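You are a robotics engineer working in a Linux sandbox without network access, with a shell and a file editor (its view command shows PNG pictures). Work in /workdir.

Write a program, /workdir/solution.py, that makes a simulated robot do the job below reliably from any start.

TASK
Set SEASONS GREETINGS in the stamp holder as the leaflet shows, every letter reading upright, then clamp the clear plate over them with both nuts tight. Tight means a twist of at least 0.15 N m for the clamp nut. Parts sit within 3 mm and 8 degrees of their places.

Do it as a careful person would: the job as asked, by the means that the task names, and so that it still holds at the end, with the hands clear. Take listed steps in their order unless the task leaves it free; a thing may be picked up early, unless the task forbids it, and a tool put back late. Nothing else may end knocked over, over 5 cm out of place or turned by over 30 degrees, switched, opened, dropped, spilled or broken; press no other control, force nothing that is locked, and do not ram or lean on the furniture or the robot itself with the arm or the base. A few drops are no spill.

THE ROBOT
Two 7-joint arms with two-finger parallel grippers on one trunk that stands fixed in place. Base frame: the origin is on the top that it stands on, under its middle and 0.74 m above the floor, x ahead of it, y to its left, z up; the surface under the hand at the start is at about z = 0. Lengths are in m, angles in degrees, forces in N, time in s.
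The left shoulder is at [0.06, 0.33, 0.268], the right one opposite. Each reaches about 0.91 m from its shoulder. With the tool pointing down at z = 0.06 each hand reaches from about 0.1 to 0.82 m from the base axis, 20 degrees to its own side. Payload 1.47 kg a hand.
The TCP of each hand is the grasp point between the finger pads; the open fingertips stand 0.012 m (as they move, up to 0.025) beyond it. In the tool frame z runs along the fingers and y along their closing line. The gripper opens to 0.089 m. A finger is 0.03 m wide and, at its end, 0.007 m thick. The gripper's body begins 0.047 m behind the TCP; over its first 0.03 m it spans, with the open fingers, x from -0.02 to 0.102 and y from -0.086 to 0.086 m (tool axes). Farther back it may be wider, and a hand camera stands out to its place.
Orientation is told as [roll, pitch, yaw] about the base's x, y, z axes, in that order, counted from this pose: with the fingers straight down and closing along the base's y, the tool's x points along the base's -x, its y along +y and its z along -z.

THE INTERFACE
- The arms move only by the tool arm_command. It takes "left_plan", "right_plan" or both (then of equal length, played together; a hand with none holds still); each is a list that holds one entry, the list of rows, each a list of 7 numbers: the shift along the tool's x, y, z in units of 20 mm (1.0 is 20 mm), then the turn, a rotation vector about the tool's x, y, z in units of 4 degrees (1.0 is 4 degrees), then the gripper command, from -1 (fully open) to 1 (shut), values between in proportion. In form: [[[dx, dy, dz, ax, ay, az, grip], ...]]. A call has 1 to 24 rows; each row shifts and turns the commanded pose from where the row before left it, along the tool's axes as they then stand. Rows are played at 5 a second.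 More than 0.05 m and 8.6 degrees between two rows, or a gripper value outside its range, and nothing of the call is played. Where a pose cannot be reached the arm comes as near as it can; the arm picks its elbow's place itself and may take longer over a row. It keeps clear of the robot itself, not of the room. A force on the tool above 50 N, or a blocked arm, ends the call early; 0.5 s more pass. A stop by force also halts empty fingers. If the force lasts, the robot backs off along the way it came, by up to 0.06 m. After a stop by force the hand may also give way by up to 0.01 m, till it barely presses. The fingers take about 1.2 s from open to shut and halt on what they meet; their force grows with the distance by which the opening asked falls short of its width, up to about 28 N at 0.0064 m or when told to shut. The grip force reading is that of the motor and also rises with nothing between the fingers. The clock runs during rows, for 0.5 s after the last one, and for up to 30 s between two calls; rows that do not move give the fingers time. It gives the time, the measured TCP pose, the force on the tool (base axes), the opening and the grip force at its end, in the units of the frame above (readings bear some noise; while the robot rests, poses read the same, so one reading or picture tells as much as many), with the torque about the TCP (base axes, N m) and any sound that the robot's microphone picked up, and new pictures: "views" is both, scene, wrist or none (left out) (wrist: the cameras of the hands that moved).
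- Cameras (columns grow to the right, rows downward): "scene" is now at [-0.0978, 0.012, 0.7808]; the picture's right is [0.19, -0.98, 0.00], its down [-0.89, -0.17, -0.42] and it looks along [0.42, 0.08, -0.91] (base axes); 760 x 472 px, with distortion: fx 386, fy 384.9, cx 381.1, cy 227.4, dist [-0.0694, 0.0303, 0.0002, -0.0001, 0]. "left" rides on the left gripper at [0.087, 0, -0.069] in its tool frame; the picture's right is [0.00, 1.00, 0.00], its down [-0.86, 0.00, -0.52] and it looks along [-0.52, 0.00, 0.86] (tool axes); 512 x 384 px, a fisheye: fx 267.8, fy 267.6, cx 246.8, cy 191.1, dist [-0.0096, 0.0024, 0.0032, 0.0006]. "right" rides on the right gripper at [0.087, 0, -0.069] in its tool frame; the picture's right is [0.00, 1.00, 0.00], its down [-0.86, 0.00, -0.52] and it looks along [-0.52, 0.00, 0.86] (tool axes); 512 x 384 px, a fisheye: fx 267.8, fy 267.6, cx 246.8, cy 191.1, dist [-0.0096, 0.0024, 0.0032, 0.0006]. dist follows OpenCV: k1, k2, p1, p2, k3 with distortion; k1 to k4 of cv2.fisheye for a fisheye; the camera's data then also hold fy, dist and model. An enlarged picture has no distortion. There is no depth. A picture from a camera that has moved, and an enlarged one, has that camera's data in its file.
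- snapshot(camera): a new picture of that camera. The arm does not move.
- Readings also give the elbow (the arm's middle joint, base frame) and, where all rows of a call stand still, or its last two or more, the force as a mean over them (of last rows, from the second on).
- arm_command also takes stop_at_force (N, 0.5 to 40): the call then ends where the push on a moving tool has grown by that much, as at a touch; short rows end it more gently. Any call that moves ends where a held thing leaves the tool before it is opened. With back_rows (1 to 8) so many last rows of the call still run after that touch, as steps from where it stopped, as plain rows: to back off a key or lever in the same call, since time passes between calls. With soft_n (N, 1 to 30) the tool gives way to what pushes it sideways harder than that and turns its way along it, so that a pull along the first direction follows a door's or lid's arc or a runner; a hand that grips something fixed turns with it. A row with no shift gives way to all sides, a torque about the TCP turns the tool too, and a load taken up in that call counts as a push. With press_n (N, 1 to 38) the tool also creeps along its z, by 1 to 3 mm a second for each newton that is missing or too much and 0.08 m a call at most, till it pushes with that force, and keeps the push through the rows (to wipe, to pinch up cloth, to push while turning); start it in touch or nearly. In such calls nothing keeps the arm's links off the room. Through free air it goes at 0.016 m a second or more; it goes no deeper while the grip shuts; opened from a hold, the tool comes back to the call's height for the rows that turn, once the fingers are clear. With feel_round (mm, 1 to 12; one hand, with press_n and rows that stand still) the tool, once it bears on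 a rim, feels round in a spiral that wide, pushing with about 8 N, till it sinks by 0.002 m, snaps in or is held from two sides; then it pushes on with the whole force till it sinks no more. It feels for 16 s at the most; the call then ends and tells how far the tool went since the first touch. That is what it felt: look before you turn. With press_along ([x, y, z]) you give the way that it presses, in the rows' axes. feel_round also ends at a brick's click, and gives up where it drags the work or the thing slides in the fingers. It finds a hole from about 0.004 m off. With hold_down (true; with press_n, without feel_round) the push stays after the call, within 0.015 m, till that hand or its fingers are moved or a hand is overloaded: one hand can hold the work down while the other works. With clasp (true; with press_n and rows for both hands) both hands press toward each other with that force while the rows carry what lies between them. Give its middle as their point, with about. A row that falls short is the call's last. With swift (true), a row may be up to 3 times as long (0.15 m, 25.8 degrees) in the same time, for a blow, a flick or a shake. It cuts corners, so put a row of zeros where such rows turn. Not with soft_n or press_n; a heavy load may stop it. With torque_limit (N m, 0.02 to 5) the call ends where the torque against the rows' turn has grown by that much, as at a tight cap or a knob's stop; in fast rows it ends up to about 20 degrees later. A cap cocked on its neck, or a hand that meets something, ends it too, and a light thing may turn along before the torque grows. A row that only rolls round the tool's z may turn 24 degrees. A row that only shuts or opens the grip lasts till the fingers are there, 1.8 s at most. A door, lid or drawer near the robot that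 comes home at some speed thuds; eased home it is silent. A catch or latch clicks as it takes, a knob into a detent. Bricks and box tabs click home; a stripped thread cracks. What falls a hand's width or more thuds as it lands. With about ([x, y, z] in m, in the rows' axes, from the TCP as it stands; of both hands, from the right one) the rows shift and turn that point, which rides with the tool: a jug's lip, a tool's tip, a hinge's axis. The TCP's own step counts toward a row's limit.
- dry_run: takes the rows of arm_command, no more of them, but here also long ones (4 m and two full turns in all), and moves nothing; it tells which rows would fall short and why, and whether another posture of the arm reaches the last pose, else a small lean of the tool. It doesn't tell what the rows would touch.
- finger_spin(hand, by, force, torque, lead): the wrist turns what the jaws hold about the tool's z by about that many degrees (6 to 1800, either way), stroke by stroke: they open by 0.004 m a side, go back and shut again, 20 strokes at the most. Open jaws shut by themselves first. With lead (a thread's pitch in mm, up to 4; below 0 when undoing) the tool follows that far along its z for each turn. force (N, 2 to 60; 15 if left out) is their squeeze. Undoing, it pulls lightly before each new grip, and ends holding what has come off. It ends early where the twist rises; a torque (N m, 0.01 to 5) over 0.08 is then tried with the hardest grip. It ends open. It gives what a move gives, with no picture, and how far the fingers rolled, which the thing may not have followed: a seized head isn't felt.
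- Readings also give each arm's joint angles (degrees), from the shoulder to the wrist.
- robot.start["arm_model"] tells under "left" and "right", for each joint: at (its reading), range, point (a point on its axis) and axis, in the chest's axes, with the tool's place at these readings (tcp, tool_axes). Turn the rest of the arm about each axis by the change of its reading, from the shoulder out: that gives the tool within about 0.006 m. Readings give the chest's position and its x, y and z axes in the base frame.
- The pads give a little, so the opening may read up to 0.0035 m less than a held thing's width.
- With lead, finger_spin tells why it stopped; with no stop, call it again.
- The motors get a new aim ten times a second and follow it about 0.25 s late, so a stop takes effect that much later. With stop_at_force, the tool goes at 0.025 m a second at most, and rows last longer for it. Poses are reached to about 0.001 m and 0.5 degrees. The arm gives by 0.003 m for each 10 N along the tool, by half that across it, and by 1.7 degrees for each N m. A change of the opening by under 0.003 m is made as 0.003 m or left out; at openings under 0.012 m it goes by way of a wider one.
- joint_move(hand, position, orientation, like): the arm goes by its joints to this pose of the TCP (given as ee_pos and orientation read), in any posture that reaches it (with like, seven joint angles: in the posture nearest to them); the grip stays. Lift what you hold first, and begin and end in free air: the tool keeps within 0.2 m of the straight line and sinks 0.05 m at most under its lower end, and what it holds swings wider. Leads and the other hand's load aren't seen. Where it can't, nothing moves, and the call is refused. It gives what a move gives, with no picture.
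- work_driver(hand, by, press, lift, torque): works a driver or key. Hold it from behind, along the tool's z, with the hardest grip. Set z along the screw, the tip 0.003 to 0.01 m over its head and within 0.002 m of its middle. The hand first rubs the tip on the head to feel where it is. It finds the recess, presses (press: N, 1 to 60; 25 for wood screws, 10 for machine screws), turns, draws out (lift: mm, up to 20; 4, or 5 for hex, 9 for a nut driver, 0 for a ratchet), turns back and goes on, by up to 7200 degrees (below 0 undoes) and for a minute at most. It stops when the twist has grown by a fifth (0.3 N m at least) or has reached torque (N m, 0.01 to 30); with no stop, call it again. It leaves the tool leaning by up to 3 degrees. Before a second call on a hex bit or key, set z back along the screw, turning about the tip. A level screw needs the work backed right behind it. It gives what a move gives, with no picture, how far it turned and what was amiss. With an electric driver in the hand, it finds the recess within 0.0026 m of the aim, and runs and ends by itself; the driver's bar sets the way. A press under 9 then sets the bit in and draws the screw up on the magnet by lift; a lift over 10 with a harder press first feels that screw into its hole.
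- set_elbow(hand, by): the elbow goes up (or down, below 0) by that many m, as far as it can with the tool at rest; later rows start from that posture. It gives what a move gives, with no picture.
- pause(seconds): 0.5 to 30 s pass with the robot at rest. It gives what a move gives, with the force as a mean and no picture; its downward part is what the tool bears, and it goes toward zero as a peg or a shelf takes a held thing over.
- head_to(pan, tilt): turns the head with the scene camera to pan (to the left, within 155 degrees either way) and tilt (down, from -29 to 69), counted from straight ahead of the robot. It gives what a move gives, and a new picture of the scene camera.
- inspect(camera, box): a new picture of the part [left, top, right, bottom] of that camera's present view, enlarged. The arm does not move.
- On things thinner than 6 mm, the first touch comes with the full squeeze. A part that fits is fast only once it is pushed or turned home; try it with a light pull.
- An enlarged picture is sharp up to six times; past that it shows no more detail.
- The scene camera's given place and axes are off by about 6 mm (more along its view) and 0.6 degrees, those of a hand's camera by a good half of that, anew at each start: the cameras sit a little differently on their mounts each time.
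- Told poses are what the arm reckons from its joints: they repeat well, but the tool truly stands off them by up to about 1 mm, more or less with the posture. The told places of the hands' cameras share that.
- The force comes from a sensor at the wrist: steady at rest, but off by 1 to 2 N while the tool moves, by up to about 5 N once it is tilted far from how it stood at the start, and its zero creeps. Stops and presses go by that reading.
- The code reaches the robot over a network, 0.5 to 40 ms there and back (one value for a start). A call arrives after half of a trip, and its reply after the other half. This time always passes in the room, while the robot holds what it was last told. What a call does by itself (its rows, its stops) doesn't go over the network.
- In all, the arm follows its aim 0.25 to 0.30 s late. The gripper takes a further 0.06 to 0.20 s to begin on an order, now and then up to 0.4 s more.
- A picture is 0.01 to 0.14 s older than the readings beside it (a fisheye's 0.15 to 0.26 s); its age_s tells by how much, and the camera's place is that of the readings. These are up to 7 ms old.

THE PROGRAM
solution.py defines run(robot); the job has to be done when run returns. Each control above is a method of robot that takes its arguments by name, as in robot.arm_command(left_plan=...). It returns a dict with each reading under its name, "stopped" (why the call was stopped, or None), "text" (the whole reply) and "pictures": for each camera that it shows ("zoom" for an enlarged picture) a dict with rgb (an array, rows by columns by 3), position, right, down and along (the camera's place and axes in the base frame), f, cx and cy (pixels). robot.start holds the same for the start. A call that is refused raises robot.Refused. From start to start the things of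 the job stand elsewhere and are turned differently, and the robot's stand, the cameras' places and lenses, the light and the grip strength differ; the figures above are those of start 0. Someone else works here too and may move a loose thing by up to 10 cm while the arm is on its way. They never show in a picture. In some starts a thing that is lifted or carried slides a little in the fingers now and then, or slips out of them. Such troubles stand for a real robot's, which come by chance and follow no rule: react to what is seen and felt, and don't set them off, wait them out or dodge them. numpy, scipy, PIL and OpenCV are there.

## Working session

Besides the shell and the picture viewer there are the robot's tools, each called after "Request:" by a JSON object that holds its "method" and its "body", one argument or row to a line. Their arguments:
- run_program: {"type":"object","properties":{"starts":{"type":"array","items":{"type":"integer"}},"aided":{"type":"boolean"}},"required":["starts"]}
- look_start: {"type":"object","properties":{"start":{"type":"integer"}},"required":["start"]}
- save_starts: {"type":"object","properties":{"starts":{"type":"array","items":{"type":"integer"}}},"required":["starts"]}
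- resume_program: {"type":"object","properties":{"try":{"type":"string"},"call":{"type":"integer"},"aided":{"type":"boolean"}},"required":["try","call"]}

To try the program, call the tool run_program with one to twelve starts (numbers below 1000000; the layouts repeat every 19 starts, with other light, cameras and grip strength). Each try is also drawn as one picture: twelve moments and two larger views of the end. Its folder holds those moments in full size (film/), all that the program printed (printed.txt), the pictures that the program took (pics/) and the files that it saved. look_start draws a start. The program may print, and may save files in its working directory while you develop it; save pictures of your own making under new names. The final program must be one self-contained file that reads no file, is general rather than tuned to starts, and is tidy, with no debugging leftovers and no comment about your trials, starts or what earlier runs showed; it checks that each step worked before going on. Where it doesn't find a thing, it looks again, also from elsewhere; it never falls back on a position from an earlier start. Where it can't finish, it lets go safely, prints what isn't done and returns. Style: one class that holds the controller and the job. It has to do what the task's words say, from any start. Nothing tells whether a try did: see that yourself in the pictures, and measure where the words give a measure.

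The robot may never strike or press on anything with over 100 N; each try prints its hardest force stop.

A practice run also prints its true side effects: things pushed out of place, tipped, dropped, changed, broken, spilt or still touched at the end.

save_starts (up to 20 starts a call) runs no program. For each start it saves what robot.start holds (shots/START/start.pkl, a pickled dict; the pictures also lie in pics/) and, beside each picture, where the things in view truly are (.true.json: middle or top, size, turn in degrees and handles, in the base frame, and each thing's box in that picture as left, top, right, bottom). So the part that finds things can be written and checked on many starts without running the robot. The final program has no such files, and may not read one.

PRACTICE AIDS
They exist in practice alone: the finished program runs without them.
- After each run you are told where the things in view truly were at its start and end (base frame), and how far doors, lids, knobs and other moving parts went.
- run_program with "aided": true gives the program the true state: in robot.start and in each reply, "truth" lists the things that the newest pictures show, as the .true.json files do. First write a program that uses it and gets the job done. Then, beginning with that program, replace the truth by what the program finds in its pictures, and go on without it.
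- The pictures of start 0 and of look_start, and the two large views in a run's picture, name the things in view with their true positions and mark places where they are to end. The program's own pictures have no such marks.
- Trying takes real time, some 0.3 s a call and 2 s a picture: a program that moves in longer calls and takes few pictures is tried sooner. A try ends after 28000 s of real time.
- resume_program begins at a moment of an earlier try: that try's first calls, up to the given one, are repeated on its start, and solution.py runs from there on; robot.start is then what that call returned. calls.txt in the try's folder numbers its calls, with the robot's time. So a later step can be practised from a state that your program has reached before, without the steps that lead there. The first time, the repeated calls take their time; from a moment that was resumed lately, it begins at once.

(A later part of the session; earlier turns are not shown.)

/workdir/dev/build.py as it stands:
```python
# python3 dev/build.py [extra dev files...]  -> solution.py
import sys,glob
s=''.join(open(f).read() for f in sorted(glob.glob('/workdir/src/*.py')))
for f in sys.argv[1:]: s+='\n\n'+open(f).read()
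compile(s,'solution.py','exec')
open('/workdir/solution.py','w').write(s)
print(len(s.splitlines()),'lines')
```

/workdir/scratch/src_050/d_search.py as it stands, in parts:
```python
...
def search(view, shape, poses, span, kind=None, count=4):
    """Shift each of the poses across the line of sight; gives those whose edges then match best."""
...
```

Request:
{"method": "run_program", "body": {
  "starts": [172,173,174,175,176,177,178,179,181,185,188,189]
}}

```text
start 172: the program ran to its end; ended at 1105 s after 508 calls; force stops 0; side effects: none; picture: runs/056_start172/film.png
truly, at the start (base frame, m): peg letter s middle [0.483, 0.151, 0.028], turned 27.0 degrees; peg letter e middle [0.4, 0.285, 0.032], turned 0.0 degrees; peg letter a middle [0.42, -0.24, 0.028], turned 21.0 degrees; peg letter s middle [0.49, 0.27, 0.028], turned 171.0 degrees; peg letter o middle [0.305, -0.161, 0.028], turned -170.0 degrees; peg letter n middle [0.483, -0.205, 0.028], turned 45.0 degrees; peg letter s middle [0.316, -0.116, 0.028], turned 144.0 degrees; peg letter g middle [0.421, 0.363, 0.028], turned -41.0 degrees; peg letter r middle [0.486, -0.014, 0.028], turned 115.0 degrees; peg letter e middle [0.563, -0.183, 0.008], turned -39.0 degrees; peg letter e middle [0.549, 0.364, 0.008], turned -30.0 degrees; peg letter t middle [0.349, 0.357, 0.028], turned -11.0 degrees; peg letter i middle [0.473, 0.033, 0.028], turned 99.0 degrees; peg letter n middle [0.258, 0.371, 0.028], turned 53.0 degrees; peg letter g middle [0.256, -0.252, 0.028], turned -157.0 degrees; peg letter s middle [0.455, -0.117, 0.032], turned -90.0 degrees
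truly, at the end (base frame, m): peg letter s middle [0.411, 0.059, 0.03], turned -90.0 degrees; peg letter e middle [0.411, 0.1, 0.031], turned -90.0 degrees; peg letter a middle [0.411, 0.079, 0.031], turned -90.0 degrees; peg letter s middle [0.411, 0.119, 0.031], turned -90.0 degrees; peg letter o middle [0.411, 0.04, 0.031], turned -90.0 degrees; peg letter n middle [0.411, 0.02, 0.031], turned 90.0 degrees; peg letter s middle [0.369, -0.02, 0.03], turned -90.0 degrees; peg letter g middle [0.369, 0.0, 0.03], turned -90.0 degrees; peg letter r middle [0.369, 0.12, 0.03], turned -90.0 degrees; peg letter e middle [0.369, 0.08, 0.03], turned -90.0 degrees; peg letter e middle [0.369, 0.1, 0.03], turned -90.0 degrees; peg letter t middle [0.369, 0.06, 0.03], turned -90.0 degrees; peg letter i middle [0.369, 0.04, 0.03], turned 90.0 degrees; peg letter n middle [0.369, 0.02, 0.03], turned 90.0 degrees; peg letter g middle [0.37, 0.14, 0.03], turned -90.0 degrees; peg letter s middle [0.411, 0.0, 0.031], turned -90.0 degrees
Trouble: the nut is not between the fingers
The letters are set and the plate is clamped.

start 173: the program ran to its end; ended at 1152 s after 493 calls; force stops 0; side effects: none; picture: runs/056_start173/film.png
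truly, at the start (base frame, m): peg letter s middle [0.453, 0.094, 0.028], turned -58.0 degrees; peg letter e middle [0.264, 0.252, 0.028], turned 59.0 degrees; peg letter a middle [0.302, -0.32, 0.028], turned 105.0 degrees; peg letter s middle [0.523, 0.088, 0.008], turned -67.0 degrees; peg letter o middle [0.258, -0.341, 0.028], turned -153.0 degrees; peg letter n middle [0.425, -0.348, 0.028], turned 89.0 degrees; peg letter s middle [0.5, -0.216, 0.028], turned -68.0 degrees; peg letter g middle [0.463, 0.265, 0.018], turned 107.0 degrees; peg letter r middle [0.483, 0.03, 0.028], turned -120.0 degrees; peg letter e middle [0.385, -0.359, 0.028], turned -18.0 degrees; peg letter e middle [0.376, 0.266, 0.028], turned 52.0 degrees; peg letter t middle [0.307, 0.207, 0.028], turned 77.0 degrees; peg letter i middle [0.474, -0.034, 0.028], turned -125.0 degrees; peg letter n middle [0.508, 0.21, 0.028], turned 45.0 degrees; peg letter g middle [0.348, -0.354, 0.028], turned 140.0 degrees; peg letter s middle [0.465, -0.18, 0.028], turned 51.0 degrees
truly, at the end (base frame, m): peg letter s middle [0.411, -0.041, 0.03], turned -90.0 degrees; peg letter e middle [0.369, 0.0, 0.03], turned -90.0 degrees; peg letter a middle [0.411, -0.021, 0.031], turned -90.0 degrees; peg letter s middle [0.369, -0.12, 0.03], turned -90.0 degrees; peg letter o middle [0.41, -0.06, 0.031], turned -90.0 degrees; peg letter n middle [0.41, -0.081, 0.031], turned 90.0 degrees; peg letter s middle [0.411, -0.1, 0.031], turned -90.0 degrees; peg letter g middle [0.369, -0.1, 0.03], turned -90.0 degrees; peg letter r middle [0.369, 0.02, 0.03], turned -90.0 degrees; peg letter e middle [0.369, -0.02, 0.03], turned -90.0 degrees; peg letter e middle [0.411, -0.001, 0.031], turned -90.0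 degrees; peg letter t middle [0.369, -0.04, 0.03], turned -90.0 degrees; peg letter i middle [0.369, -0.06, 0.03], turned -90.0 degrees; peg letter n middle [0.369, -0.08, 0.03], turned 90.0 degrees; peg letter g middle [0.369, 0.04, 0.03], turned -90.0 degrees; peg letter s middle [0.411, 0.019, 0.031], turned -90.0 degrees
The letters are set and the plate is clamped.

start 174: the program ran to its end; ended at 1102 s after 461 calls; force stops 0; side effects: none; picture: runs/056_start174/film.png
truly, at the start (base frame, m): peg letter s middle [0.488, 0.245, 0.028], turned 148.0 degrees; peg letter e middle [0.265, 0.341, 0.028], turned -69.0 degrees; peg letter a middle [0.249, -0.232, 0.028], turned -17.0 degrees; peg letter s middle [0.478, 0.136, 0.028], turned 50.0 degrees; peg letter o middle [0.406, -0.254, 0.028], turned 91.0 degrees; peg letter n middle [0.316, -0.185, 0.028], turned -91.0 degrees; peg letter s middle [0.5, -0.083, 0.028], turned -108.0 degrees; peg letter g middle [0.3, 0.208, 0.028], turned 120.0 degrees; peg letter r middle [0.503, 0.028, 0.028], turned 91.0 degrees; peg letter e middle [0.4, -0.213, 0.032], turned 0.0 degrees; peg letter e middle [0.268, 0.415, 0.008], turned 108.0 degrees; peg letter t middle [0.419, 0.374, 0.028], turned -39.0 degrees; peg letter i middle [0.326, 0.103, 0.028], turned 166.0 degrees; peg letter n middle [0.509, 0.364, 0.028], turned -86.0 degrees; peg letter g middle [0.337, -0.249, 0.028], turned 118.0 degrees; peg letter s middle [0.487, -0.121, 0.028], turned 44.0 degrees
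truly, at the end (base frame, m): peg letter s middle [0.411, 0.12, 0.03], turned -90.0 degrees; peg letter e middle [0.411, 0.1, 0.031], turned -90.0 degrees; peg letter a middle [0.411, 0.08, 0.031], turned -91.0 degrees; peg letter s middle [0.411, 0.06, 0.031], turned -90.0 degrees; peg letter o middle [0.411, 0.04, 0.031], turned 89.0 degrees; peg letter n middle [0.411, 0.02, 0.031], turned -90.0 degrees; peg letter s middle [0.41, 0.0, 0.03], turned -90.0 degrees; peg letter g middle [0.37, 0.14, 0.03], turned -90.0 degrees; peg letter r middle [0.37, 0.12, 0.03], turned -90.0 degrees; peg letter e middle [0.369, 0.1, 0.03], turned -91.0 degrees; peg letter e middle [0.369, 0.08, 0.03], turned -90.0 degrees; peg letter t middle [0.369, 0.06, 0.03], turned -91.0 degrees; peg letter i middle [0.369, 0.04, 0.03], turned -91.0 degrees; peg letter n middle [0.369, 0.02, 0.03], turned -90.0 degrees; peg letter g middle [0.369, 0.0, 0.03], turned -90.0 degrees; peg letter s middle [0.369, -0.02, 0.03], turned -90.0 degrees
The letters are set and the plate is clamped.

start 175: the program ran to its end; ended at 1141 s after 499 calls; force stops 0; side effects: none; picture: runs/056_start175/film.png
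truly, at the start (base frame, m): peg letter s middle [0.315, -0.164, 0.028], turned 97.0 degrees; peg letter e middle [0.496, 0.201, 0.028], turned 93.0 degrees; peg letter a middle [0.4, -0.265, 0.032], turned -90.0 degrees; peg letter s middle [0.476, 0.11, 0.028], turned -178.0 degrees; peg letter o middle [0.31, -0.311, 0.028], turned -55.0 degrees; peg letter n middle [0.489, -0.33, 0.028], turned -95.0 degrees; peg letter s middle [0.307, -0.233, 0.028], turned 54.0 degrees; peg letter g middle [0.484, 0.328, 0.008], turned -95.0 degrees; peg letter r middle [0.487, 0.031, 0.028], turned 24.0 degrees; peg letter e middle [0.4, -0.313, 0.032], turned 0.0 degrees; peg letter e middle [0.37, 0.268, 0.028], turned -83.0 degrees; peg letter t middle [0.428, 0.259, 0.028], turned -19.0 degrees; peg letter i middle [0.308, -0.081, 0.028], turned -13.0 degrees; peg letter n middle [0.307, 0.259, 0.028], turned -27.0 degrees; peg letter g middle [0.446, -0.352, 0.028], turned -140.0 degrees; peg letter s middle [0.501, -0.252, 0.028], turned -148.0 degrees
truly, at the end (base frame, m): peg letter s middle [0.411, -0.1, 0.03], turned -90.0 degrees; peg letter e middle [0.411, 0.0, 0.03], turned -89.0 degrees; peg letter a middle [0.411, -0.02, 0.03], turned -90.0 degrees; peg letter s middle [0.411, -0.041, 0.031], turned -90.0 degrees; peg letter o middle [0.411, -0.06, 0.031], turned -90.0 degrees; peg letter n middle [0.411, -0.08, 0.031], turned -90.0 degrees; peg letter s middle [0.411, 0.02, 0.03], turned -88.0 degrees; peg letter g middle [0.369, -0.1, 0.03], turned -90.0 degrees; peg letter r middle [0.369, 0.019, 0.03], turned -90.0 degrees; peg letter e middle [0.369, -0.021, 0.03], turned -90.0 degrees; peg letter e middle [0.369, -0.001, 0.03], turned -90.0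 degrees; peg letter t middle [0.369, -0.04, 0.03], turned -90.0 degrees; peg letter i middle [0.369, -0.06, 0.03], turned -90.0 degrees; peg letter n middle [0.369, -0.08, 0.03], turned -90.0 degrees; peg letter g middle [0.369, 0.04, 0.03], turned -90.0 degrees; peg letter s middle [0.369, -0.12, 0.03], turned -90.0 degrees
Trouble: the right hand was stopped on its way
Trouble: the plate is not between the fingers
The letters are set and the plate is clamped.

start 176: the program ran to its end; ended at 1190 s after 489 calls; force stops 0; side effects: none; picture: runs/056_start176/film.png
truly, at the start (base frame, m): peg letter s middle [0.444, 0.179, 0.028], turned 127.0 degrees; peg letter e middle [0.251, 0.155, 0.028], turned -63.0 degrees; peg letter a middle [0.503, -0.243, 0.018], turned -144.0 degrees; peg letter s middle [0.4, 0.143, 0.028], turned -3.0 degrees; peg letter o middle [0.265, -0.256, 0.028], turned 122.0 degrees; peg letter n middle [0.354, -0.242, 0.028], turned 128.0 degrees; peg letter s middle [0.42, 0.019, 0.028], turned 93.0 degrees; peg letter g middle [0.323, 0.37, 0.028], turned 50.0 degrees; peg letter r middle [0.458, 0.276, 0.028], turned -105.0 degrees; peg letter e middle [0.253, 0.051, 0.028], turned -25.0 degrees; peg letter e middle [0.244, 0.359, 0.028], turned -107.0 degrees; peg letter t middle [0.458, 0.374, 0.028], turned 40.0 degrees; peg letter i middle [0.295, -0.117, 0.032], turned -90.0 degrees; peg letter n middle [0.414, 0.358, 0.028], turned -19.0 degrees; peg letter g middle [0.199, -0.248, 0.028], turned 94.0 degrees; peg letter s middle [0.451, -0.008, 0.028], turned 72.0 degrees
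truly, at the end (base frame, m): peg letter s middle [0.361, 0.12, 0.03], turned -90.0 degrees; peg letter e middle [0.361, 0.1, 0.031], turned -91.0 degrees; peg letter a middle [0.361, 0.08, 0.031], turned -90.0 degrees; peg letter s middle [0.319, -0.02, 0.03], turned -90.0 degrees; peg letter o middle [0.361, 0.04, 0.031], turned 90.0 degrees; peg letter n middle [0.361, 0.02, 0.031], turned 90.0 degrees; peg letter s middle [0.361, 0.06, 0.031], turned -90.0 degrees; peg letter g middle [0.319, 0.0, 0.03], turned -90.0 degrees; peg letter r middle [0.32, 0.12, 0.03], turned -90.0 degrees; peg letter e middle [0.319, 0.1, 0.03], turned -90.0 degrees; peg letter e middle [0.319, 0.08, 0.03], turned -90.0 degrees; peg letter t middle [0.319, 0.06, 0.03], turned -90.0 degrees; peg letter i middle [0.319, 0.04, 0.03], turned -90.0 degrees; peg letter n middle [0.319, 0.02, 0.03], turned -90.0 degrees; peg letter g middle [0.319, 0.14, 0.03], turned -91.0 degrees; peg letter s middle [0.361, 0.0, 0.031], turned -90.0 degrees
The letters are set and the plate is clamped.

start 177: the program ran to its end; ended at 1178 s after 523 calls; force stops 0; side effects: none; picture: runs/056_start177/film.png
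truly, at the start (base frame, m): peg letter s middle [0.485, 0.152, 0.028], turned 163.0 degrees; peg letter e middle [0.4, 0.235, 0.032], turned 0.0 degrees; peg letter a middle [0.434, -0.309, 0.028], turned -72.0 degrees; peg letter s middle [0.324, -0.016, 0.028], turned -145.0 degrees; peg letter o middle [0.314, -0.232, 0.028], turned -27.0 degrees; peg letter n middle [0.274, -0.27, 0.028], turned 84.0 degrees; peg letter s middle [0.312, -0.099, 0.028], turned 162.0 degrees; peg letter g middle [0.27, 0.329, 0.028], turned 24.0 degrees; peg letter r middle [0.501, 0.105, 0.028], turned 147.0 degrees; peg letter e middle [0.279, -0.302, 0.028], turned -20.0 degrees; peg letter e middle [0.382, 0.314, 0.028], turned 92.0 degrees; peg letter t middle [0.57, 0.293, 0.018], turned -19.0 degrees; peg letter i middle [0.483, 0.017, 0.028], turned 68.0 degrees; peg letter n middle [0.234, 0.31, 0.028], turned 47.0 degrees; peg letter g middle [0.5, -0.247, 0.028], turned 98.0 degrees; peg letter s middle [0.322, 0.034, 0.028], turned 48.0 degrees
truly, at the end (base frame, m): peg letter s middle [0.369, -0.069, 0.03], turned -90.0 degrees; peg letter e middle [0.411, 0.051, 0.03], turned -90.0 degrees; peg letter a middle [0.411, 0.031, 0.03], turned -90.0 degrees; peg letter s middle [0.41, -0.049, 0.03], turned -90.0 degrees; peg letter o middle [0.411, -0.009, 0.03], turned 90.0 degrees; peg letter n middle [0.411, -0.03, 0.03], turned -90.0 degrees; peg letter s middle [0.411, 0.071, 0.03], turned -90.0 degrees; peg letter g middle [0.369, 0.091, 0.03], turned -90.0 degrees; peg letter r middle [0.369, 0.07, 0.03], turned -90.0 degrees; peg letter e middle [0.369, 0.03, 0.03], turned -90.0 degrees; peg letter e middle [0.369, 0.05, 0.03], turned -90.0 degrees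; peg letter t middle [0.369, 0.01, 0.03], turned -90.0 degrees; peg letter i middle [0.369, -0.009, 0.03], turned 90.0 degrees; peg letter n middle [0.369, -0.03, 0.03], turned -90.0 degrees; peg letter g middle [0.369, -0.049, 0.031], turned -90.0 degrees; peg letter s middle [0.411, 0.01, 0.03], turned -90.0 degrees
Trouble: the right hand was stopped on its way
The letters are set and the plate is clamped.

start 178: the program ran to its end; ended at 3644 s after 2197 calls; force stops 0; side effects: none; picture: runs/056_start178/film.png
truly, at the start (base frame, m): peg letter s middle [0.401, 0.129, 0.028], turned -106.0 degrees; peg letter e middle [0.41, 0.306, 0.028], turned -81.0 degrees; peg letter a middle [0.252, -0.256, 0.028], turned -147.0 degrees; peg letter s middle [0.455, 0.221, 0.028], turned -92.0 degrees; peg letter o middle [0.438, -0.291, 0.028], turned 31.0 degrees; peg letter n middle [0.428, -0.223, 0.028], turned 100.0 degrees; peg letter s middle [0.441, 0.013, 0.028], turned 136.0 degrees; peg letter g middle [0.458, 0.309, 0.028], turned -153.0 degrees; peg letter r middle [0.35, 0.187, 0.032], turned -90.0 degrees; peg letter e middle [0.392, -0.294, 0.028], turned 132.0 degrees; peg letter e middle [0.252, 0.23, 0.028], turned 100.0 degrees; peg letter t middle [0.405, 0.235, 0.032], turned -180.0 degrees; peg letter i middle [0.257, -0.194, 0.028], turned 34.0 degrees; peg letter n middle [0.279, 0.329, 0.028], turned -119.0 degrees; peg letter g middle [0.223, -0.303, 0.028], turned -18.0 degrees; peg letter s middle [0.475, -0.022, 0.019], turned 90.0 degrees
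truly, at the end (base frame, m): peg letter s middle [0.357, -0.049, 0.031], turned -90.0 degrees; peg letter e middle [0.407, 0.307, 0.028], turned -81.0 degrees; peg letter a middle [0.357, 0.031, 0.031], turned -90.0 degrees; peg letter s middle [0.357, 0.07, 0.031], turned -90.0 degrees; peg letter o middle [0.357, -0.01, 0.031], turned 90.0 degrees; peg letter n middle [0.435, -0.083, 0.028], turned 90.0 degrees; peg letter s middle [0.357, 0.011, 0.031], turned -90.0 degrees; peg letter g middle [0.416, -0.035, 0.028], turned -90.0 degrees; peg letter r middle [0.347, 0.188, 0.032], turned -90.0 degrees; peg letter e middle [0.357, 0.05, 0.031], turned -90.0 degrees; peg letter e middle [0.25, 0.229, 0.028], turned 100.0 degrees; peg letter t middle [0.402, 0.236, 0.032], turned -180.0 degrees; peg letter i middle [0.255, -0.193, 0.028], turned 34.0 degrees; peg letter n middle [0.357, -0.029, 0.031], turned 90.0 degrees; peg letter g middle [0.424, 0.095, 0.028], turned -63.0 degrees; peg letter s middle [0.474, -0.022, 0.015], turned 90.0 degrees
Trouble: the peg is not between the fingers
Trouble: no A could be brought to its place
Trouble: no S could be brought to its place
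Trouble: the left hand was stopped on its way
Trouble: the holder can't be made out
Trouble: no N could be brought to its place
Trouble: the holder can't be made out
Trouble: no N could be brought to its place
Trouble: the holder can't be made out
Trouble: the holder can't be made out
Trouble: no G could be brought to its place
Trouble: no G could be brought to its place
Trouble: no G could be brought to its place
Trouble: no G could be brought to its place
Trouble: the left hand was stopped on its way
Trouble: the holder can't be made out
Trouble: the holder can't be made out
Trouble: the holder can't be made out
Trouble: no G could be brought to its place
Trouble: the holder can't be made out
Not done: set the G, set the R, set the E, set the E, set the T, set the I, set the N, set the G, set the S, set the plate, set the nut, set the nut, tighten the nuts, draw the left hand back

start 179: the program ran to its end; ended at 1121 s after 495 calls; force stops 0; side effects: none; picture: runs/056_start179/film.png
truly, at the start (base frame, m): peg letter s middle [0.499, 0.086, 0.028], turned -31.0 degrees; peg letter e middle [0.233, 0.345, 0.028], turned -88.0 degrees; peg letter a middle [0.402, -0.251, 0.028], turned -77.0 degrees; peg letter s middle [0.494, 0.174, 0.028], turned -115.0 degrees; peg letter o middle [0.264, -0.232, 0.028], turned -165.0 degrees; peg letter n middle [0.471, -0.25, 0.028], turned 44.0 degrees; peg letter s middle [0.318, 0.136, 0.028], turned -158.0 degrees; peg letter g middle [0.506, 0.298, 0.028], turned -127.0 degrees; peg letter r middle [0.32, 0.198, 0.028], turned 82.0 degrees; peg letter e middle [0.361, -0.244, 0.028], turned -36.0 degrees; peg letter e middle [0.352, 0.356, 0.028], turned 71.0 degrees; peg letter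 t middle [0.492, 0.367, 0.028], turned 176.0 degrees; peg letter i middle [0.527, 0.136, 0.016], turned 4.0 degrees; peg letter n middle [0.377, 0.433, 0.008], turned -159.0 degrees; peg letter g middle [0.502, -0.161, 0.028], turned -20.0 degrees; peg letter s middle [0.307, -0.125, 0.028], turned 157.0 degrees
truly, at the end (base frame, m): peg letter s middle [0.41, 0.061, 0.03], turned -90.0 degrees; peg letter e middle [0.369, 0.101, 0.03], turned -90.0 degrees; peg letter a middle [0.411, 0.081, 0.031], turned -90.0 degrees; peg letter s middle [0.368, -0.019, 0.031], turned -90.0 degrees; peg letter o middle [0.41, 0.04, 0.031], turned -90.0 degrees; peg letter n middle [0.41, 0.02, 0.031], turned 90.0 degrees; peg letter s middle [0.41, 0.001, 0.031], turned -90.0 degrees; peg letter g middle [0.369, 0.001, 0.031], turned -91.0 degrees; peg letter r middle [0.369, 0.121, 0.03], turned -90.0 degrees; peg letter e middle [0.369, 0.081, 0.03], turned -90.0 degrees; peg letter e middle [0.411, 0.101, 0.03], turned -90.0 degrees; peg letter t middle [0.369, 0.061, 0.03], turned -90.0 degrees; peg letter i middle [0.368, 0.041, 0.031], turned -90.0 degrees; peg letter n middle [0.368, 0.021, 0.031], turned 89.0 degrees; peg letter g middle [0.369, 0.141, 0.03], turned -90.0 degrees; peg letter s middle [0.411, 0.12, 0.03], turned -90.0 degrees
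Trouble: a plate is not where it was seen
The letters are set and the plate is clamped.

start 181: the program ran to its end; ended at 1166 s after 514 calls; force stops 0; side effects: none; picture: runs/056_start181/film.png
truly, at the start (base frame, m): peg letter s middle [0.506, 0.25, 0.028], turned 75.0 degrees; peg letter e middle [0.299, 0.394, 0.028], turned -171.0 degrees; peg letter a middle [0.36, -0.197, 0.028], turned -38.0 degrees; peg letter s middle [0.455, 0.243, 0.028], turned 22.0 degrees; peg letter o middle [0.487, -0.17, 0.028], turned 51.0 degrees; peg letter n middle [0.416, -0.203, 0.028], turned -39.0 degrees; peg letter s middle [0.418, -0.041, 0.028], turned -17.0 degrees; peg letter g middle [0.371, 0.425, 0.028], turned -96.0 degrees; peg letter r middle [0.449, 0.201, 0.028], turned -79.0 degrees; peg letter e middle [0.283, -0.179, 0.028], turned -36.0 degrees; peg letter e middle [0.484, 0.408, 0.028], turned -15.0 degrees; peg letter t middle [0.455, 0.335, 0.032], turned 180.0 degrees; peg letter i middle [0.476, 0.053, 0.028], turned -41.0 degrees; peg letter n middle [0.301, 0.356, 0.028], turned -67.0 degrees; peg letter g middle [0.345, -0.115, 0.032], turned -90.0 degrees; peg letter s middle [0.503, 0.138, 0.028], turned -14.0 degrees
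truly, at the end (base frame, m): peg letter s middle [0.369, 0.03, 0.031], turned -90.0 degrees; peg letter e middle [0.369, 0.15, 0.03], turned -90.0 degrees; peg letter a middle [0.411, 0.13, 0.03], turned -90.0 degrees; peg letter s middle [0.411, 0.17, 0.03], turned -90.0 degrees; peg letter o middle [0.411, 0.09, 0.03], turned 89.0 degrees; peg letter n middle [0.411, 0.07, 0.03], turned -90.0 degrees; peg letter s middle [0.411, 0.05, 0.03], turned -90.0 degrees; peg letter g middle [0.369, 0.05, 0.031], turned -90.0 degrees; peg letter r middle [0.369, 0.17, 0.031], turned -90.0 degrees; peg letter e middle [0.369, 0.13, 0.031], turned -90.0 degrees; peg letter e middle [0.411, 0.15, 0.03], turned -90.0 degrees; peg letter t middle [0.369, 0.11, 0.031], turned -90.0 degrees; peg letter i middle [0.369, 0.09, 0.031], turned -90.0 degrees; peg letter n middle [0.369, 0.07, 0.031], turned -90.0 degrees; peg letter g middle [0.37, 0.19, 0.031], turned -90.0 degrees; peg letter s middle [0.411, 0.11, 0.03], turned -90.0 degrees
Trouble: no nut could be brought to its place
Trouble: no nut could be brought to its place
The letters are set and the plate is clamped.

start 185: the program ran to its end; ended at 1154 s after 495 calls; force stops 0; side effects: none; picture: runs/056_start185/film.png
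truly, at the start (base frame, m): peg letter s middle [0.376, 0.067, 0.028], turned 6.0 degrees; peg letter e middle [0.151, 0.25, 0.028], turned 27.0 degrees; peg letter a middle [0.2, -0.27, 0.028], turned -67.0 degrees; peg letter s middle [0.219, 0.116, 0.028], turned 71.0 degrees; peg letter o middle [0.371, -0.342, 0.028], turned -98.0 degrees; peg letter n middle [0.355, -0.265, 0.032], turned -90.0 degrees; peg letter s middle [0.366, -0.112, 0.028], turned 91.0 degrees; peg letter g middle [0.463, 0.271, 0.008], turned -78.0 degrees; peg letter r middle [0.388, -0.037, 0.028], turned -24.0 degrees; peg letter e middle [0.329, -0.339, 0.028], turned -92.0 degrees; peg letter e middle [0.448, 0.204, 0.008], turned -71.0 degrees; peg letter t middle [0.304, 0.274, 0.028], turned -161.0 degrees; peg letter i middle [0.245, -0.217, 0.032], turned -90.0 degrees; peg letter n middle [0.187, 0.274, 0.028], turned 155.0 degrees; peg letter g middle [0.254, -0.341, 0.028], turned 42.0 degrees; peg letter s middle [0.379, -0.165, 0.028], turned 39.0 degrees
truly, at the end (base frame, m): peg letter s middle [0.311, -0.1, 0.03], turned -90.0 degrees; peg letter e middle [0.311, -0.001, 0.03], turned -90.0 degrees; peg letter a middle [0.311, -0.021, 0.03], turned -90.0 degrees; peg letter s middle [0.269, -0.12, 0.03], turned -90.0 degrees; peg letter o middle [0.311, -0.06, 0.031], turned -90.0 degrees; peg letter n middle [0.311, -0.08, 0.031], turned -90.0 degrees; peg letter s middle [0.311, -0.04, 0.031], turned -90.0 degrees; peg letter g middle [0.269, -0.1, 0.03], turned -90.0 degrees; peg letter r middle [0.27, 0.02, 0.03], turned -90.0 degrees; peg letter e middle [0.269, 0.0, 0.03], turned -90.0 degrees; peg letter e middle [0.269, -0.02, 0.03], turned -90.0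 degrees; peg letter t middle [0.269, -0.04, 0.03], turned -90.0 degrees; peg letter i middle [0.269, -0.06, 0.03], turned -90.0 degrees; peg letter n middle [0.269, -0.08, 0.03], turned 90.0 degrees; peg letter g middle [0.27, 0.04, 0.03], turned -90.0 degrees; peg letter s middle [0.311, 0.019, 0.03], turned -90.0 degrees
The letters are set and the plate is clamped.

start 188: the program ran to its end; ended at 1134 s after 488 calls; force stops 0; side effects: none; picture: runs/056_start188/film.png
truly, at the start (base frame, m): peg letter s middle [0.602, 0.241, 0.008], turned -170.0 degrees; peg letter e middle [0.281, 0.355, 0.028], turned 120.0 degrees; peg letter a middle [0.266, -0.235, 0.028], turned 20.0 degrees; peg letter s middle [0.497, 0.086, 0.028], turned 65.0 degrees; peg letter o middle [0.315, -0.252, 0.028], turned -109.0 degrees; peg letter n middle [0.495, -0.187, 0.028], turned 51.0 degrees; peg letter s middle [0.474, 0.154, 0.028], turned -51.0 degrees; peg letter g middle [0.414, 0.374, 0.028], turned -68.0 degrees; peg letter r middle [0.472, 0.208, 0.028], turned -127.0 degrees; peg letter e middle [0.414, -0.245, 0.028], turned 53.0 degrees; peg letter e middle [0.244, 0.358, 0.028], turned -35.0 degrees; peg letter t middle [0.344, 0.363, 0.028], turned -158.0 degrees; peg letter i middle [0.329, -0.071, 0.028], turned 17.0 degrees; peg letter n middle [0.301, 0.304, 0.028], turned -131.0 degrees; peg letter g middle [0.499, -0.237, 0.028], turned 145.0 degrees; peg letter s middle [0.459, 0.01, 0.028], turned -105.0 degrees
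truly, at the end (base frame, m): peg letter s middle [0.369, -0.02, 0.03], turned -90.0 degrees; peg letter e middle [0.411, 0.1, 0.03], turned -90.0 degrees; peg letter a middle [0.411, 0.08, 0.03], turned -90.0 degrees; peg letter s middle [0.411, 0.0, 0.03], turned -90.0 degrees; peg letter o middle [0.411, 0.041, 0.03], turned -90.0 degrees; peg letter n middle [0.411, 0.021, 0.03], turned 90.0 degrees; peg letter s middle [0.411, 0.12, 0.03], turned -90.0 degrees; peg letter g middle [0.369, 0.0, 0.031], turned -90.0 degrees; peg letter r middle [0.369, 0.12, 0.03], turned -90.0 degrees; peg letter e middle [0.369, 0.08, 0.03], turned -90.0 degrees; peg letter e middle [0.369, 0.1, 0.03], turned -90.0 degrees; peg letter t middle [0.369, 0.06, 0.03], turned -90.0 degrees; peg letter i middle [0.369, 0.04, 0.03], turned 90.0 degrees; peg letter n middle [0.369, 0.02, 0.031], turned -90.0 degrees; peg letter g middle [0.369, 0.14, 0.03], turned -90.0 degrees; peg letter s middle [0.411, 0.06, 0.03], turned -90.0 degrees
The letters are set and the plate is clamped.

start 189: the program ran to its end; ended at 1074 s after 478 calls; force stops 0; side effects: none; picture: runs/056_start189/film.png
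truly, at the start (base frame, m): peg letter s middle [0.451, 0.157, 0.028], turned -82.0 degrees; peg letter e middle [0.239, 0.351, 0.028], turned -152.0 degrees; peg letter a middle [0.4, -0.165, 0.032], turned -90.0 degrees; peg letter s middle [0.498, 0.235, 0.028], turned 145.0 degrees; peg letter o middle [0.345, -0.213, 0.032], turned -90.0 degrees; peg letter n middle [0.493, -0.246, 0.028], turned 116.0 degrees; peg letter s middle [0.486, 0.011, 0.028], turned 150.0 degrees; peg letter g middle [0.343, 0.378, 0.028], turned -161.0 degrees; peg letter r middle [0.499, 0.06, 0.028], turned -72.0 degrees; peg letter e middle [0.264, -0.254, 0.028], turned -93.0 degrees; peg letter e middle [0.458, 0.364, 0.028], turned -168.0 degrees; peg letter t middle [0.303, 0.347, 0.028], turned 120.0 degrees; peg letter i middle [0.526, -0.136, 0.016], turned 89.0 degrees; peg letter n middle [0.345, 0.333, 0.032], turned -90.0 degrees; peg letter g middle [0.528, -0.167, 0.008], turned -52.0 degrees; peg letter s middle [0.455, -0.037, 0.028], turned 6.0 degrees
truly, at the end (base frame, m): peg letter s middle [0.411, 0.06, 0.03], turned -90.0 degrees; peg letter e middle [0.369, 0.101, 0.03], turned -90.0 degrees; peg letter a middle [0.411, 0.08, 0.031], turned -91.0 degrees; peg letter s middle [0.411, 0.12, 0.031], turned -89.0 degrees; peg letter o middle [0.411, 0.04, 0.031], turned -91.0 degrees; peg letter n middle [0.411, 0.02, 0.031], turned 90.0 degrees; peg letter s middle [0.369, -0.019, 0.03], turned -91.0 degrees; peg letter g middle [0.37, 0.14, 0.03], turned -90.0 degrees; peg letter r middle [0.369, 0.121, 0.03], turned -89.0 degrees; peg letter e middle [0.369, 0.081, 0.03], turned -90.0 degrees; peg letter e middle [0.411, 0.1, 0.031], turned -90.0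 degrees; peg letter t middle [0.369, 0.06, 0.03], turned -90.0 degrees; peg letter i middle [0.369, 0.041, 0.03], turned 90.0 degrees; peg letter n middle [0.369, 0.02, 0.03], turned -90.0 degrees; peg letter g middle [0.369, 0.0, 0.03], turned -90.0 degrees; peg letter s middle [0.41, 0.0, 0.031], turned -91.0 degrees
The letters are set and the plate is clamped.
```

```bash
cd /workdir && python3 dev/build.py; cat > dev/nuts.py <<'E'
import glob,re,sys
for d in sorted(glob.glob('/workdir/runs/%s_*'%sys.argv[1])):
    out=[];stop=''
    for l in open(d+'/log.txt'):
        if 'stopped finger_spin' in l: stop='!' if 'asked for' in l else '~'
        if 'measure nut' in l: m=re.findall(r'\[(.*?)\]',l)[0].split(); z=float(m[2]); y=float(m[1])
        if ' spin ' in l and 'rolled' in l:
            r='%d%s'%(float(re.search(r'rolled ([-\d.]+)',l).group(1)),stop)
            if '0.17}' in l: out.append('%+d(%.1f):%s'%(round(y,-1),z-61,r))
            elif 'torque' in l: out[-1]+='/'+r
            stop=''
    print(d[-3:],' '.join(out))
E
python3 dev/nuts.py 056
```

```text
1882 lines
172 +170(0.2):90/180 -50(0.2):90/180 +170(0.1):37!/1! -50(0.1):17!/1!
173 +70(0.2):90/180 -150(0.1):90/180 +70(-0.0):90/48! -150(-0.1):1!/1! +70(-0.0):1!/1!
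174 +170(0.2):90/180 -50(0.2):90/159! +170(0.1):34!/180 -50(0.1):1!/180
175 +70(0.2):90/180 -150(0.1):90/180 +70(0.1):90/1! -150(0.0):1!/1! +70(-0.0):1!/1!
176 +170(0.2):90/180 -50(0.2):90/180 +170(0.0):60!/30! -50(0.0):41!/42! +170(0.0):0!/180
177 +120(0.3):90/180 -100(0.2):90/180 +120(0.1):90/133! -100(0.1):38!/17! +120(-0.1):0!/1!
178 
179 +170(0.4):90/180 -50(0.3):90/180 +170(0.1):90/150! -50(0.1):1!/10! +170(0.0):1!/10!
181 +220(-0.0):90/180 +0(0.3):90/180 +220(-0.0):56!/1! +0(0.1):27!/63! +220(0.1):1!/1!
185 +70(0.2):90/180 -150(0.2):90/180 +70(0.1):90/133! -150(-0.0):1!/1! +70(-0.1):1!/21!
188 +170(0.2):90/180 -50(0.3):90/122! +170(0.1):90/31! -50(0.1):0!/1! +170(0.0):1!/1!
189 +170(0.1):90/180 -50(0.2):90/27! +170(0.0):1!/1! -50(0.0):1!/1!
```

```bash
cd /workdir && grep -nE "MISHAP|stopped|calib|prepared|text" runs/056_start178/log.txt | cut -c1-230 | head -30; grep -E " held " runs/056_start178/log.txt | sed 's/.*\(c[0-9]*\) held.*goal/\1/' | head -40 | tr '\n' ';'
```

```text
36:  28.2    47 c19 calib left [5.25 0.42 3.25] [ 0.2 -0.3  0.3] jig [340.15  10.05   0.  ] [ 0. -0. -0.]
70:  50.7    73 c33 calib right [0.09 3.9  3.19] [ 0.  -0.3  0.1] jig [339.7    9.16   0.  ] [-0.  -0.  -0.1]
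72:  53.0    82 c36 prepared [ 1.88 -1.41 10.71] [-0.4  0.1 -0.6] leaflet [146.27   0.23   0.98] [-0.   0.7 -0. ]
108: 106.7   190 c68   stopped arm_command stopped in row 6 (right hand): the held thing left the tool; the commanded pose is now the measured one [[-0.1, 0.3, -0.2], [-0.1, 0.0, 0.2]]
110: 106.7   190 c68 MISHAP in pick the peg is not between the fingers
156: 173.9   288 c108   stopped arm_command stopped in row 6 (left hand): the force on the tool changed  [[-0.1, 0.2, -0.1], [-0.1, 0.4, 0.0]]
158: 192.2   332 c109   text left joints allow a turn about the tool's z of: [130.0, -230.0] | the left tool went since the first touch: [-0.0033, 0.0025, -0.0003]
179: 211.8   356 c124   stopped arm_command stopped in row 4 (left hand): the force on the tool changed  [[0.0, 0.2, -0.5], [-0.3, 0.2, 0.1]]
223: 248.9   402 c153   stopped arm_command stopped in row 4 (left hand): the force on the tool changed  [[0.1, 0.3, 0.3], [-0.1, 0.1, 0.3]]
267: 286.4   452 c182   stopped arm_command stopped in row 4 (left hand): the force on the tool changed  [[0.0, 0.3, 0.0], [-0.1, 0.4, 0.2]]
311: 323.8   497 c211   stopped arm_command stopped in row 4 (left hand): the force on the tool changed  [[0.2, 0.0, -0.1], [-0.1, 0.3, 0.4]]
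318: 326.1   499 c214 MISHAP in fill no A could be brought to its place
361: 385.2   593 c252   stopped arm_command stopped in row 4 (left hand): the force on the tool changed  [[0.0, 0.3, 0.1], [-0.2, 0.2, 0.6]]
428: 444.5   675 c296   stopped arm_command stopped in row 4 (left hand): the force on the tool changed  [[-0.2, 0.0, 0.1], [0.0, 0.3, 0.3]]
451: 460.0   696 c310   stopped arm_command stopped in row 4 (left hand): the force on the tool changed  [[0.1, 0.0, -0.1], [0.2, 0.4, 0.5]]
453: 465.5   709 c311   stopped arm_command stopped in row 3 (left hand): it sank and bears again, or is held from two sides; the commanded pose is now the measured one [[0.0, 0.5, 0.0], [-0.2, 0.1, 0.6]]
454: 465.5   709 c311   text left joints allow a turn about the tool's z of: [350.0, -40.0] | the left tool went since the first touch: [-0.0038, 0.0007, -0.0191] | stopped in row 3 (left hand): it sank and bears again, or is held
475: 484.1   735 c326   stopped arm_command stopped in row 4 (left hand): the force on the tool changed  [[0.2, 0.2, -0.4], [0.2, 0.2, 0.7]]
498: 501.2   757 c340   stopped arm_command stopped in row 4 (left hand): the force on the tool changed  [[0.1, -0.1, -0.2], [0.2, 0.3, 0.7]]
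500: 506.8   768 c341   stopped arm_command stopped in row 3 (left hand): it sank and bears again, or is held from two sides; the commanded pose is now the measured one [[0.4, 0.0, 0.7], [0.1, 0.5, 0.5]]
501: 506.8   768 c341   text left joints allow a turn about the tool's z of: [350.0, -40.0] | the left tool went since the first touch: [-0.0038, 0.001, -0.019] | stopped in row 3 (left hand): it sank and bears again, or is held f
527: 526.9   798 c358   stopped arm_command stopped in row 4 (left hand): the force on the tool changed  [[0.3, 0.3, -0.4], [0.2, 0.3, 0.5]]
550: 543.0   819 c372   stopped arm_command stopped in row 6 (left hand): the force on the tool changed  [[0.1, 0.4, 0.1], [0.1, 0.4, 0.6]]
552: 548.3   829 c373   stopped arm_command stopped in row 3 (left hand): it sank and bears again, or is held from two sides; the commanded pose is now the measured one [[0.0, 0.6, 0.3], [0.0, 0.4, 0.3]]
553: 548.3   829 c373   text left joints allow a turn about the tool's z of: [350.0, -40.0] | the left tool went since the first touch: [-0.0039, 0.0004, -0.0191] | stopped in row 3 (left hand): it sank and bears again, or is held
574: 567.5   858 c388   stopped arm_command stopped in row 4 (left hand): the force on the tool changed  [[0.1, 0.3, -0.4], [0.2, 0.2, 0.5]]
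581: 570.3   862 c391 MISHAP in fill no S could be brought to its place
603: 605.0   920 c414   stopped arm_command stopped in row 6 (left hand): the force on the tool changed  [[-0.7, 0.5, -0.2], [0.0, 0.4, 0.4]]
605: 608.9   929 c415   stopped arm_command stopped in row 3 (left hand): it sank and bears again, or is held from two sides; the commanded pose is now the measured one [[0.0, 0.0, 0.4], [0.3, 0.4, 0.3]]
606: 608.9   929 c415   text left joints allow a turn about the tool's z of: [140.0, -220.0] | the left tool went since the first touch: [-0.0007, 0.001, -0.0179] | stopped in row 3 (left hand): it sank and bears again, or is held
c55 [0.19 0.54 0.16] ; 106.7   190 c68   stopped arm_command stopped in row 6 (right hand): the held thing left the tool; the commanded pose is now the measured one [[-0.1, 0.3, -0.2], [-0.1, 0.0, 0.2]];c90 [-0.1  -0.96  0.38] ;c106 [0.39 0.45 0.29] ;c122 [0. 0. 0.] ;c136 [-2.12  1.84  0.59] ;c151 [0. 0. 0.] ;c165 [-2.06  1.77 -0.22] ;c180 [0. 0. 0.] ;c194 [-2.38  1.98  0.02] ;c209 [0. 0. 0.] ;c235 [-1.76  1.77  0.58] ;c250 [0. 0. 0.] ;c264 [-2.2   1.71  0.01] ;c279 [-1.16  1.37  0.77] ;c294 [0. 0. 0.] ;c308 [-0.6   1.22  0.  ] ; 465.5   709 c311   stopped arm_command stopped in row 3 (left hand): it sank and bears again, or is held from two sides; the commanded pose is now the measured one [[0.0, 0.5, 0.0], [-0.2, 0.1, 0.6]]; 465.5   709 c311   text left joints allow a turn about the tool's z of: [350.0, -40.0] | the left tool went since the first touch: [-0.0038, 0.0007, -0.0191] | stopped in row 3 (left hand): it sank and bears again, or is held from two sides; the commanded pose is now the measured one;c324 [0. 0. 0.] ;c338 [-0.66  1.5  -0.12] ; 506.8   768 c341   stopped arm_command stopped in row 3 (left hand): it sank and bears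 again, or is held from two sides; the commanded pose is now the measured one [[0.4, 0.0, 0.7], [0.1, 0.5, 0.5]]; 506.8   768 c341   text left joints allow a turn about the tool's z of: [350.0, -40.0] | the left tool went since the first touch: [-0.0038, 0.001, -0.019] | stopped in row 3 (left hand): it sank and bears again, or is held from two sides; the commanded pose is now the measured one;c354 [0. 0. 0.] ;c356 [0. 0. 0.] ;c370 [-0.62  1.52  0.23] ; 548.3   829 c373   stopped arm_command stopped in row 3 (left hand): it sank and bears again, or is held from two sides; the commanded pose is now the measured one [[0.0, 0.6, 0.3], [0.0, 0.4, 0.3]]; 548.3   829 c373   text left joints allow a turn about the tool's z of: [350.0, -40.0] | the left tool went since the first touch: [-0.0039, 0.0004, -0.0191] | stopped in row 3 (left hand): it sank and bears again, or is held from two sides; the commanded pose is now the measured one;c386 [0. 0. 0.] ;c412 [-1.72  1.83  0.3 ] ; 608.9   929 c415   stopped arm_command stopped in row 3 (left hand): it sank and bears again, or is held from two sides; the commanded pose is now the measured one [[0.0, 0.0, 0.4], [0.3, 0.4, 0.3]]; 608.9   929 c415   text left joints allow a turn about the tool's z of: [140.0, -220.0] | the left tool went since the first touch: [-0.0007, 0.001, -0.0179] | stopped in row 3 (left hand): it sank and bears again, or is held from two sides; the commanded pose is now the measured one;c428 [0. 0. 0.] ;c442 [-1.9   1.45  0.47] ;c457 [0. 0. 0.] ; 677.2  1015 c469   stopped joint_move stopped (left hand): the held thing left the tool; the commanded pose is now the measured one [[0.1, 0.2, -0.8], [0.3, 0.4, 0.6]];c491 [-1.16  1.62  1.12] ;c509 [-1.65  0.74  0.51] ; 756.9  1128 c512   stopped arm_command stopped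 in row 3 (right hand): it sank and bears again, or is held from two sides; the commanded pose is now the measured one [[0.2, 0.3, -0.9], [-0.2, 0.3, 0.7]]; 756.9  1128 c512   text right joints allow a turn about the tool's z of: [220.0, -170.0] | the right tool went since the first touch: [-0.0009, -0.0018, -0.0183] | stopped in row 3 (right hand): it sank and bears again, or is held from two sides; the commanded pose is now the measured one;
```

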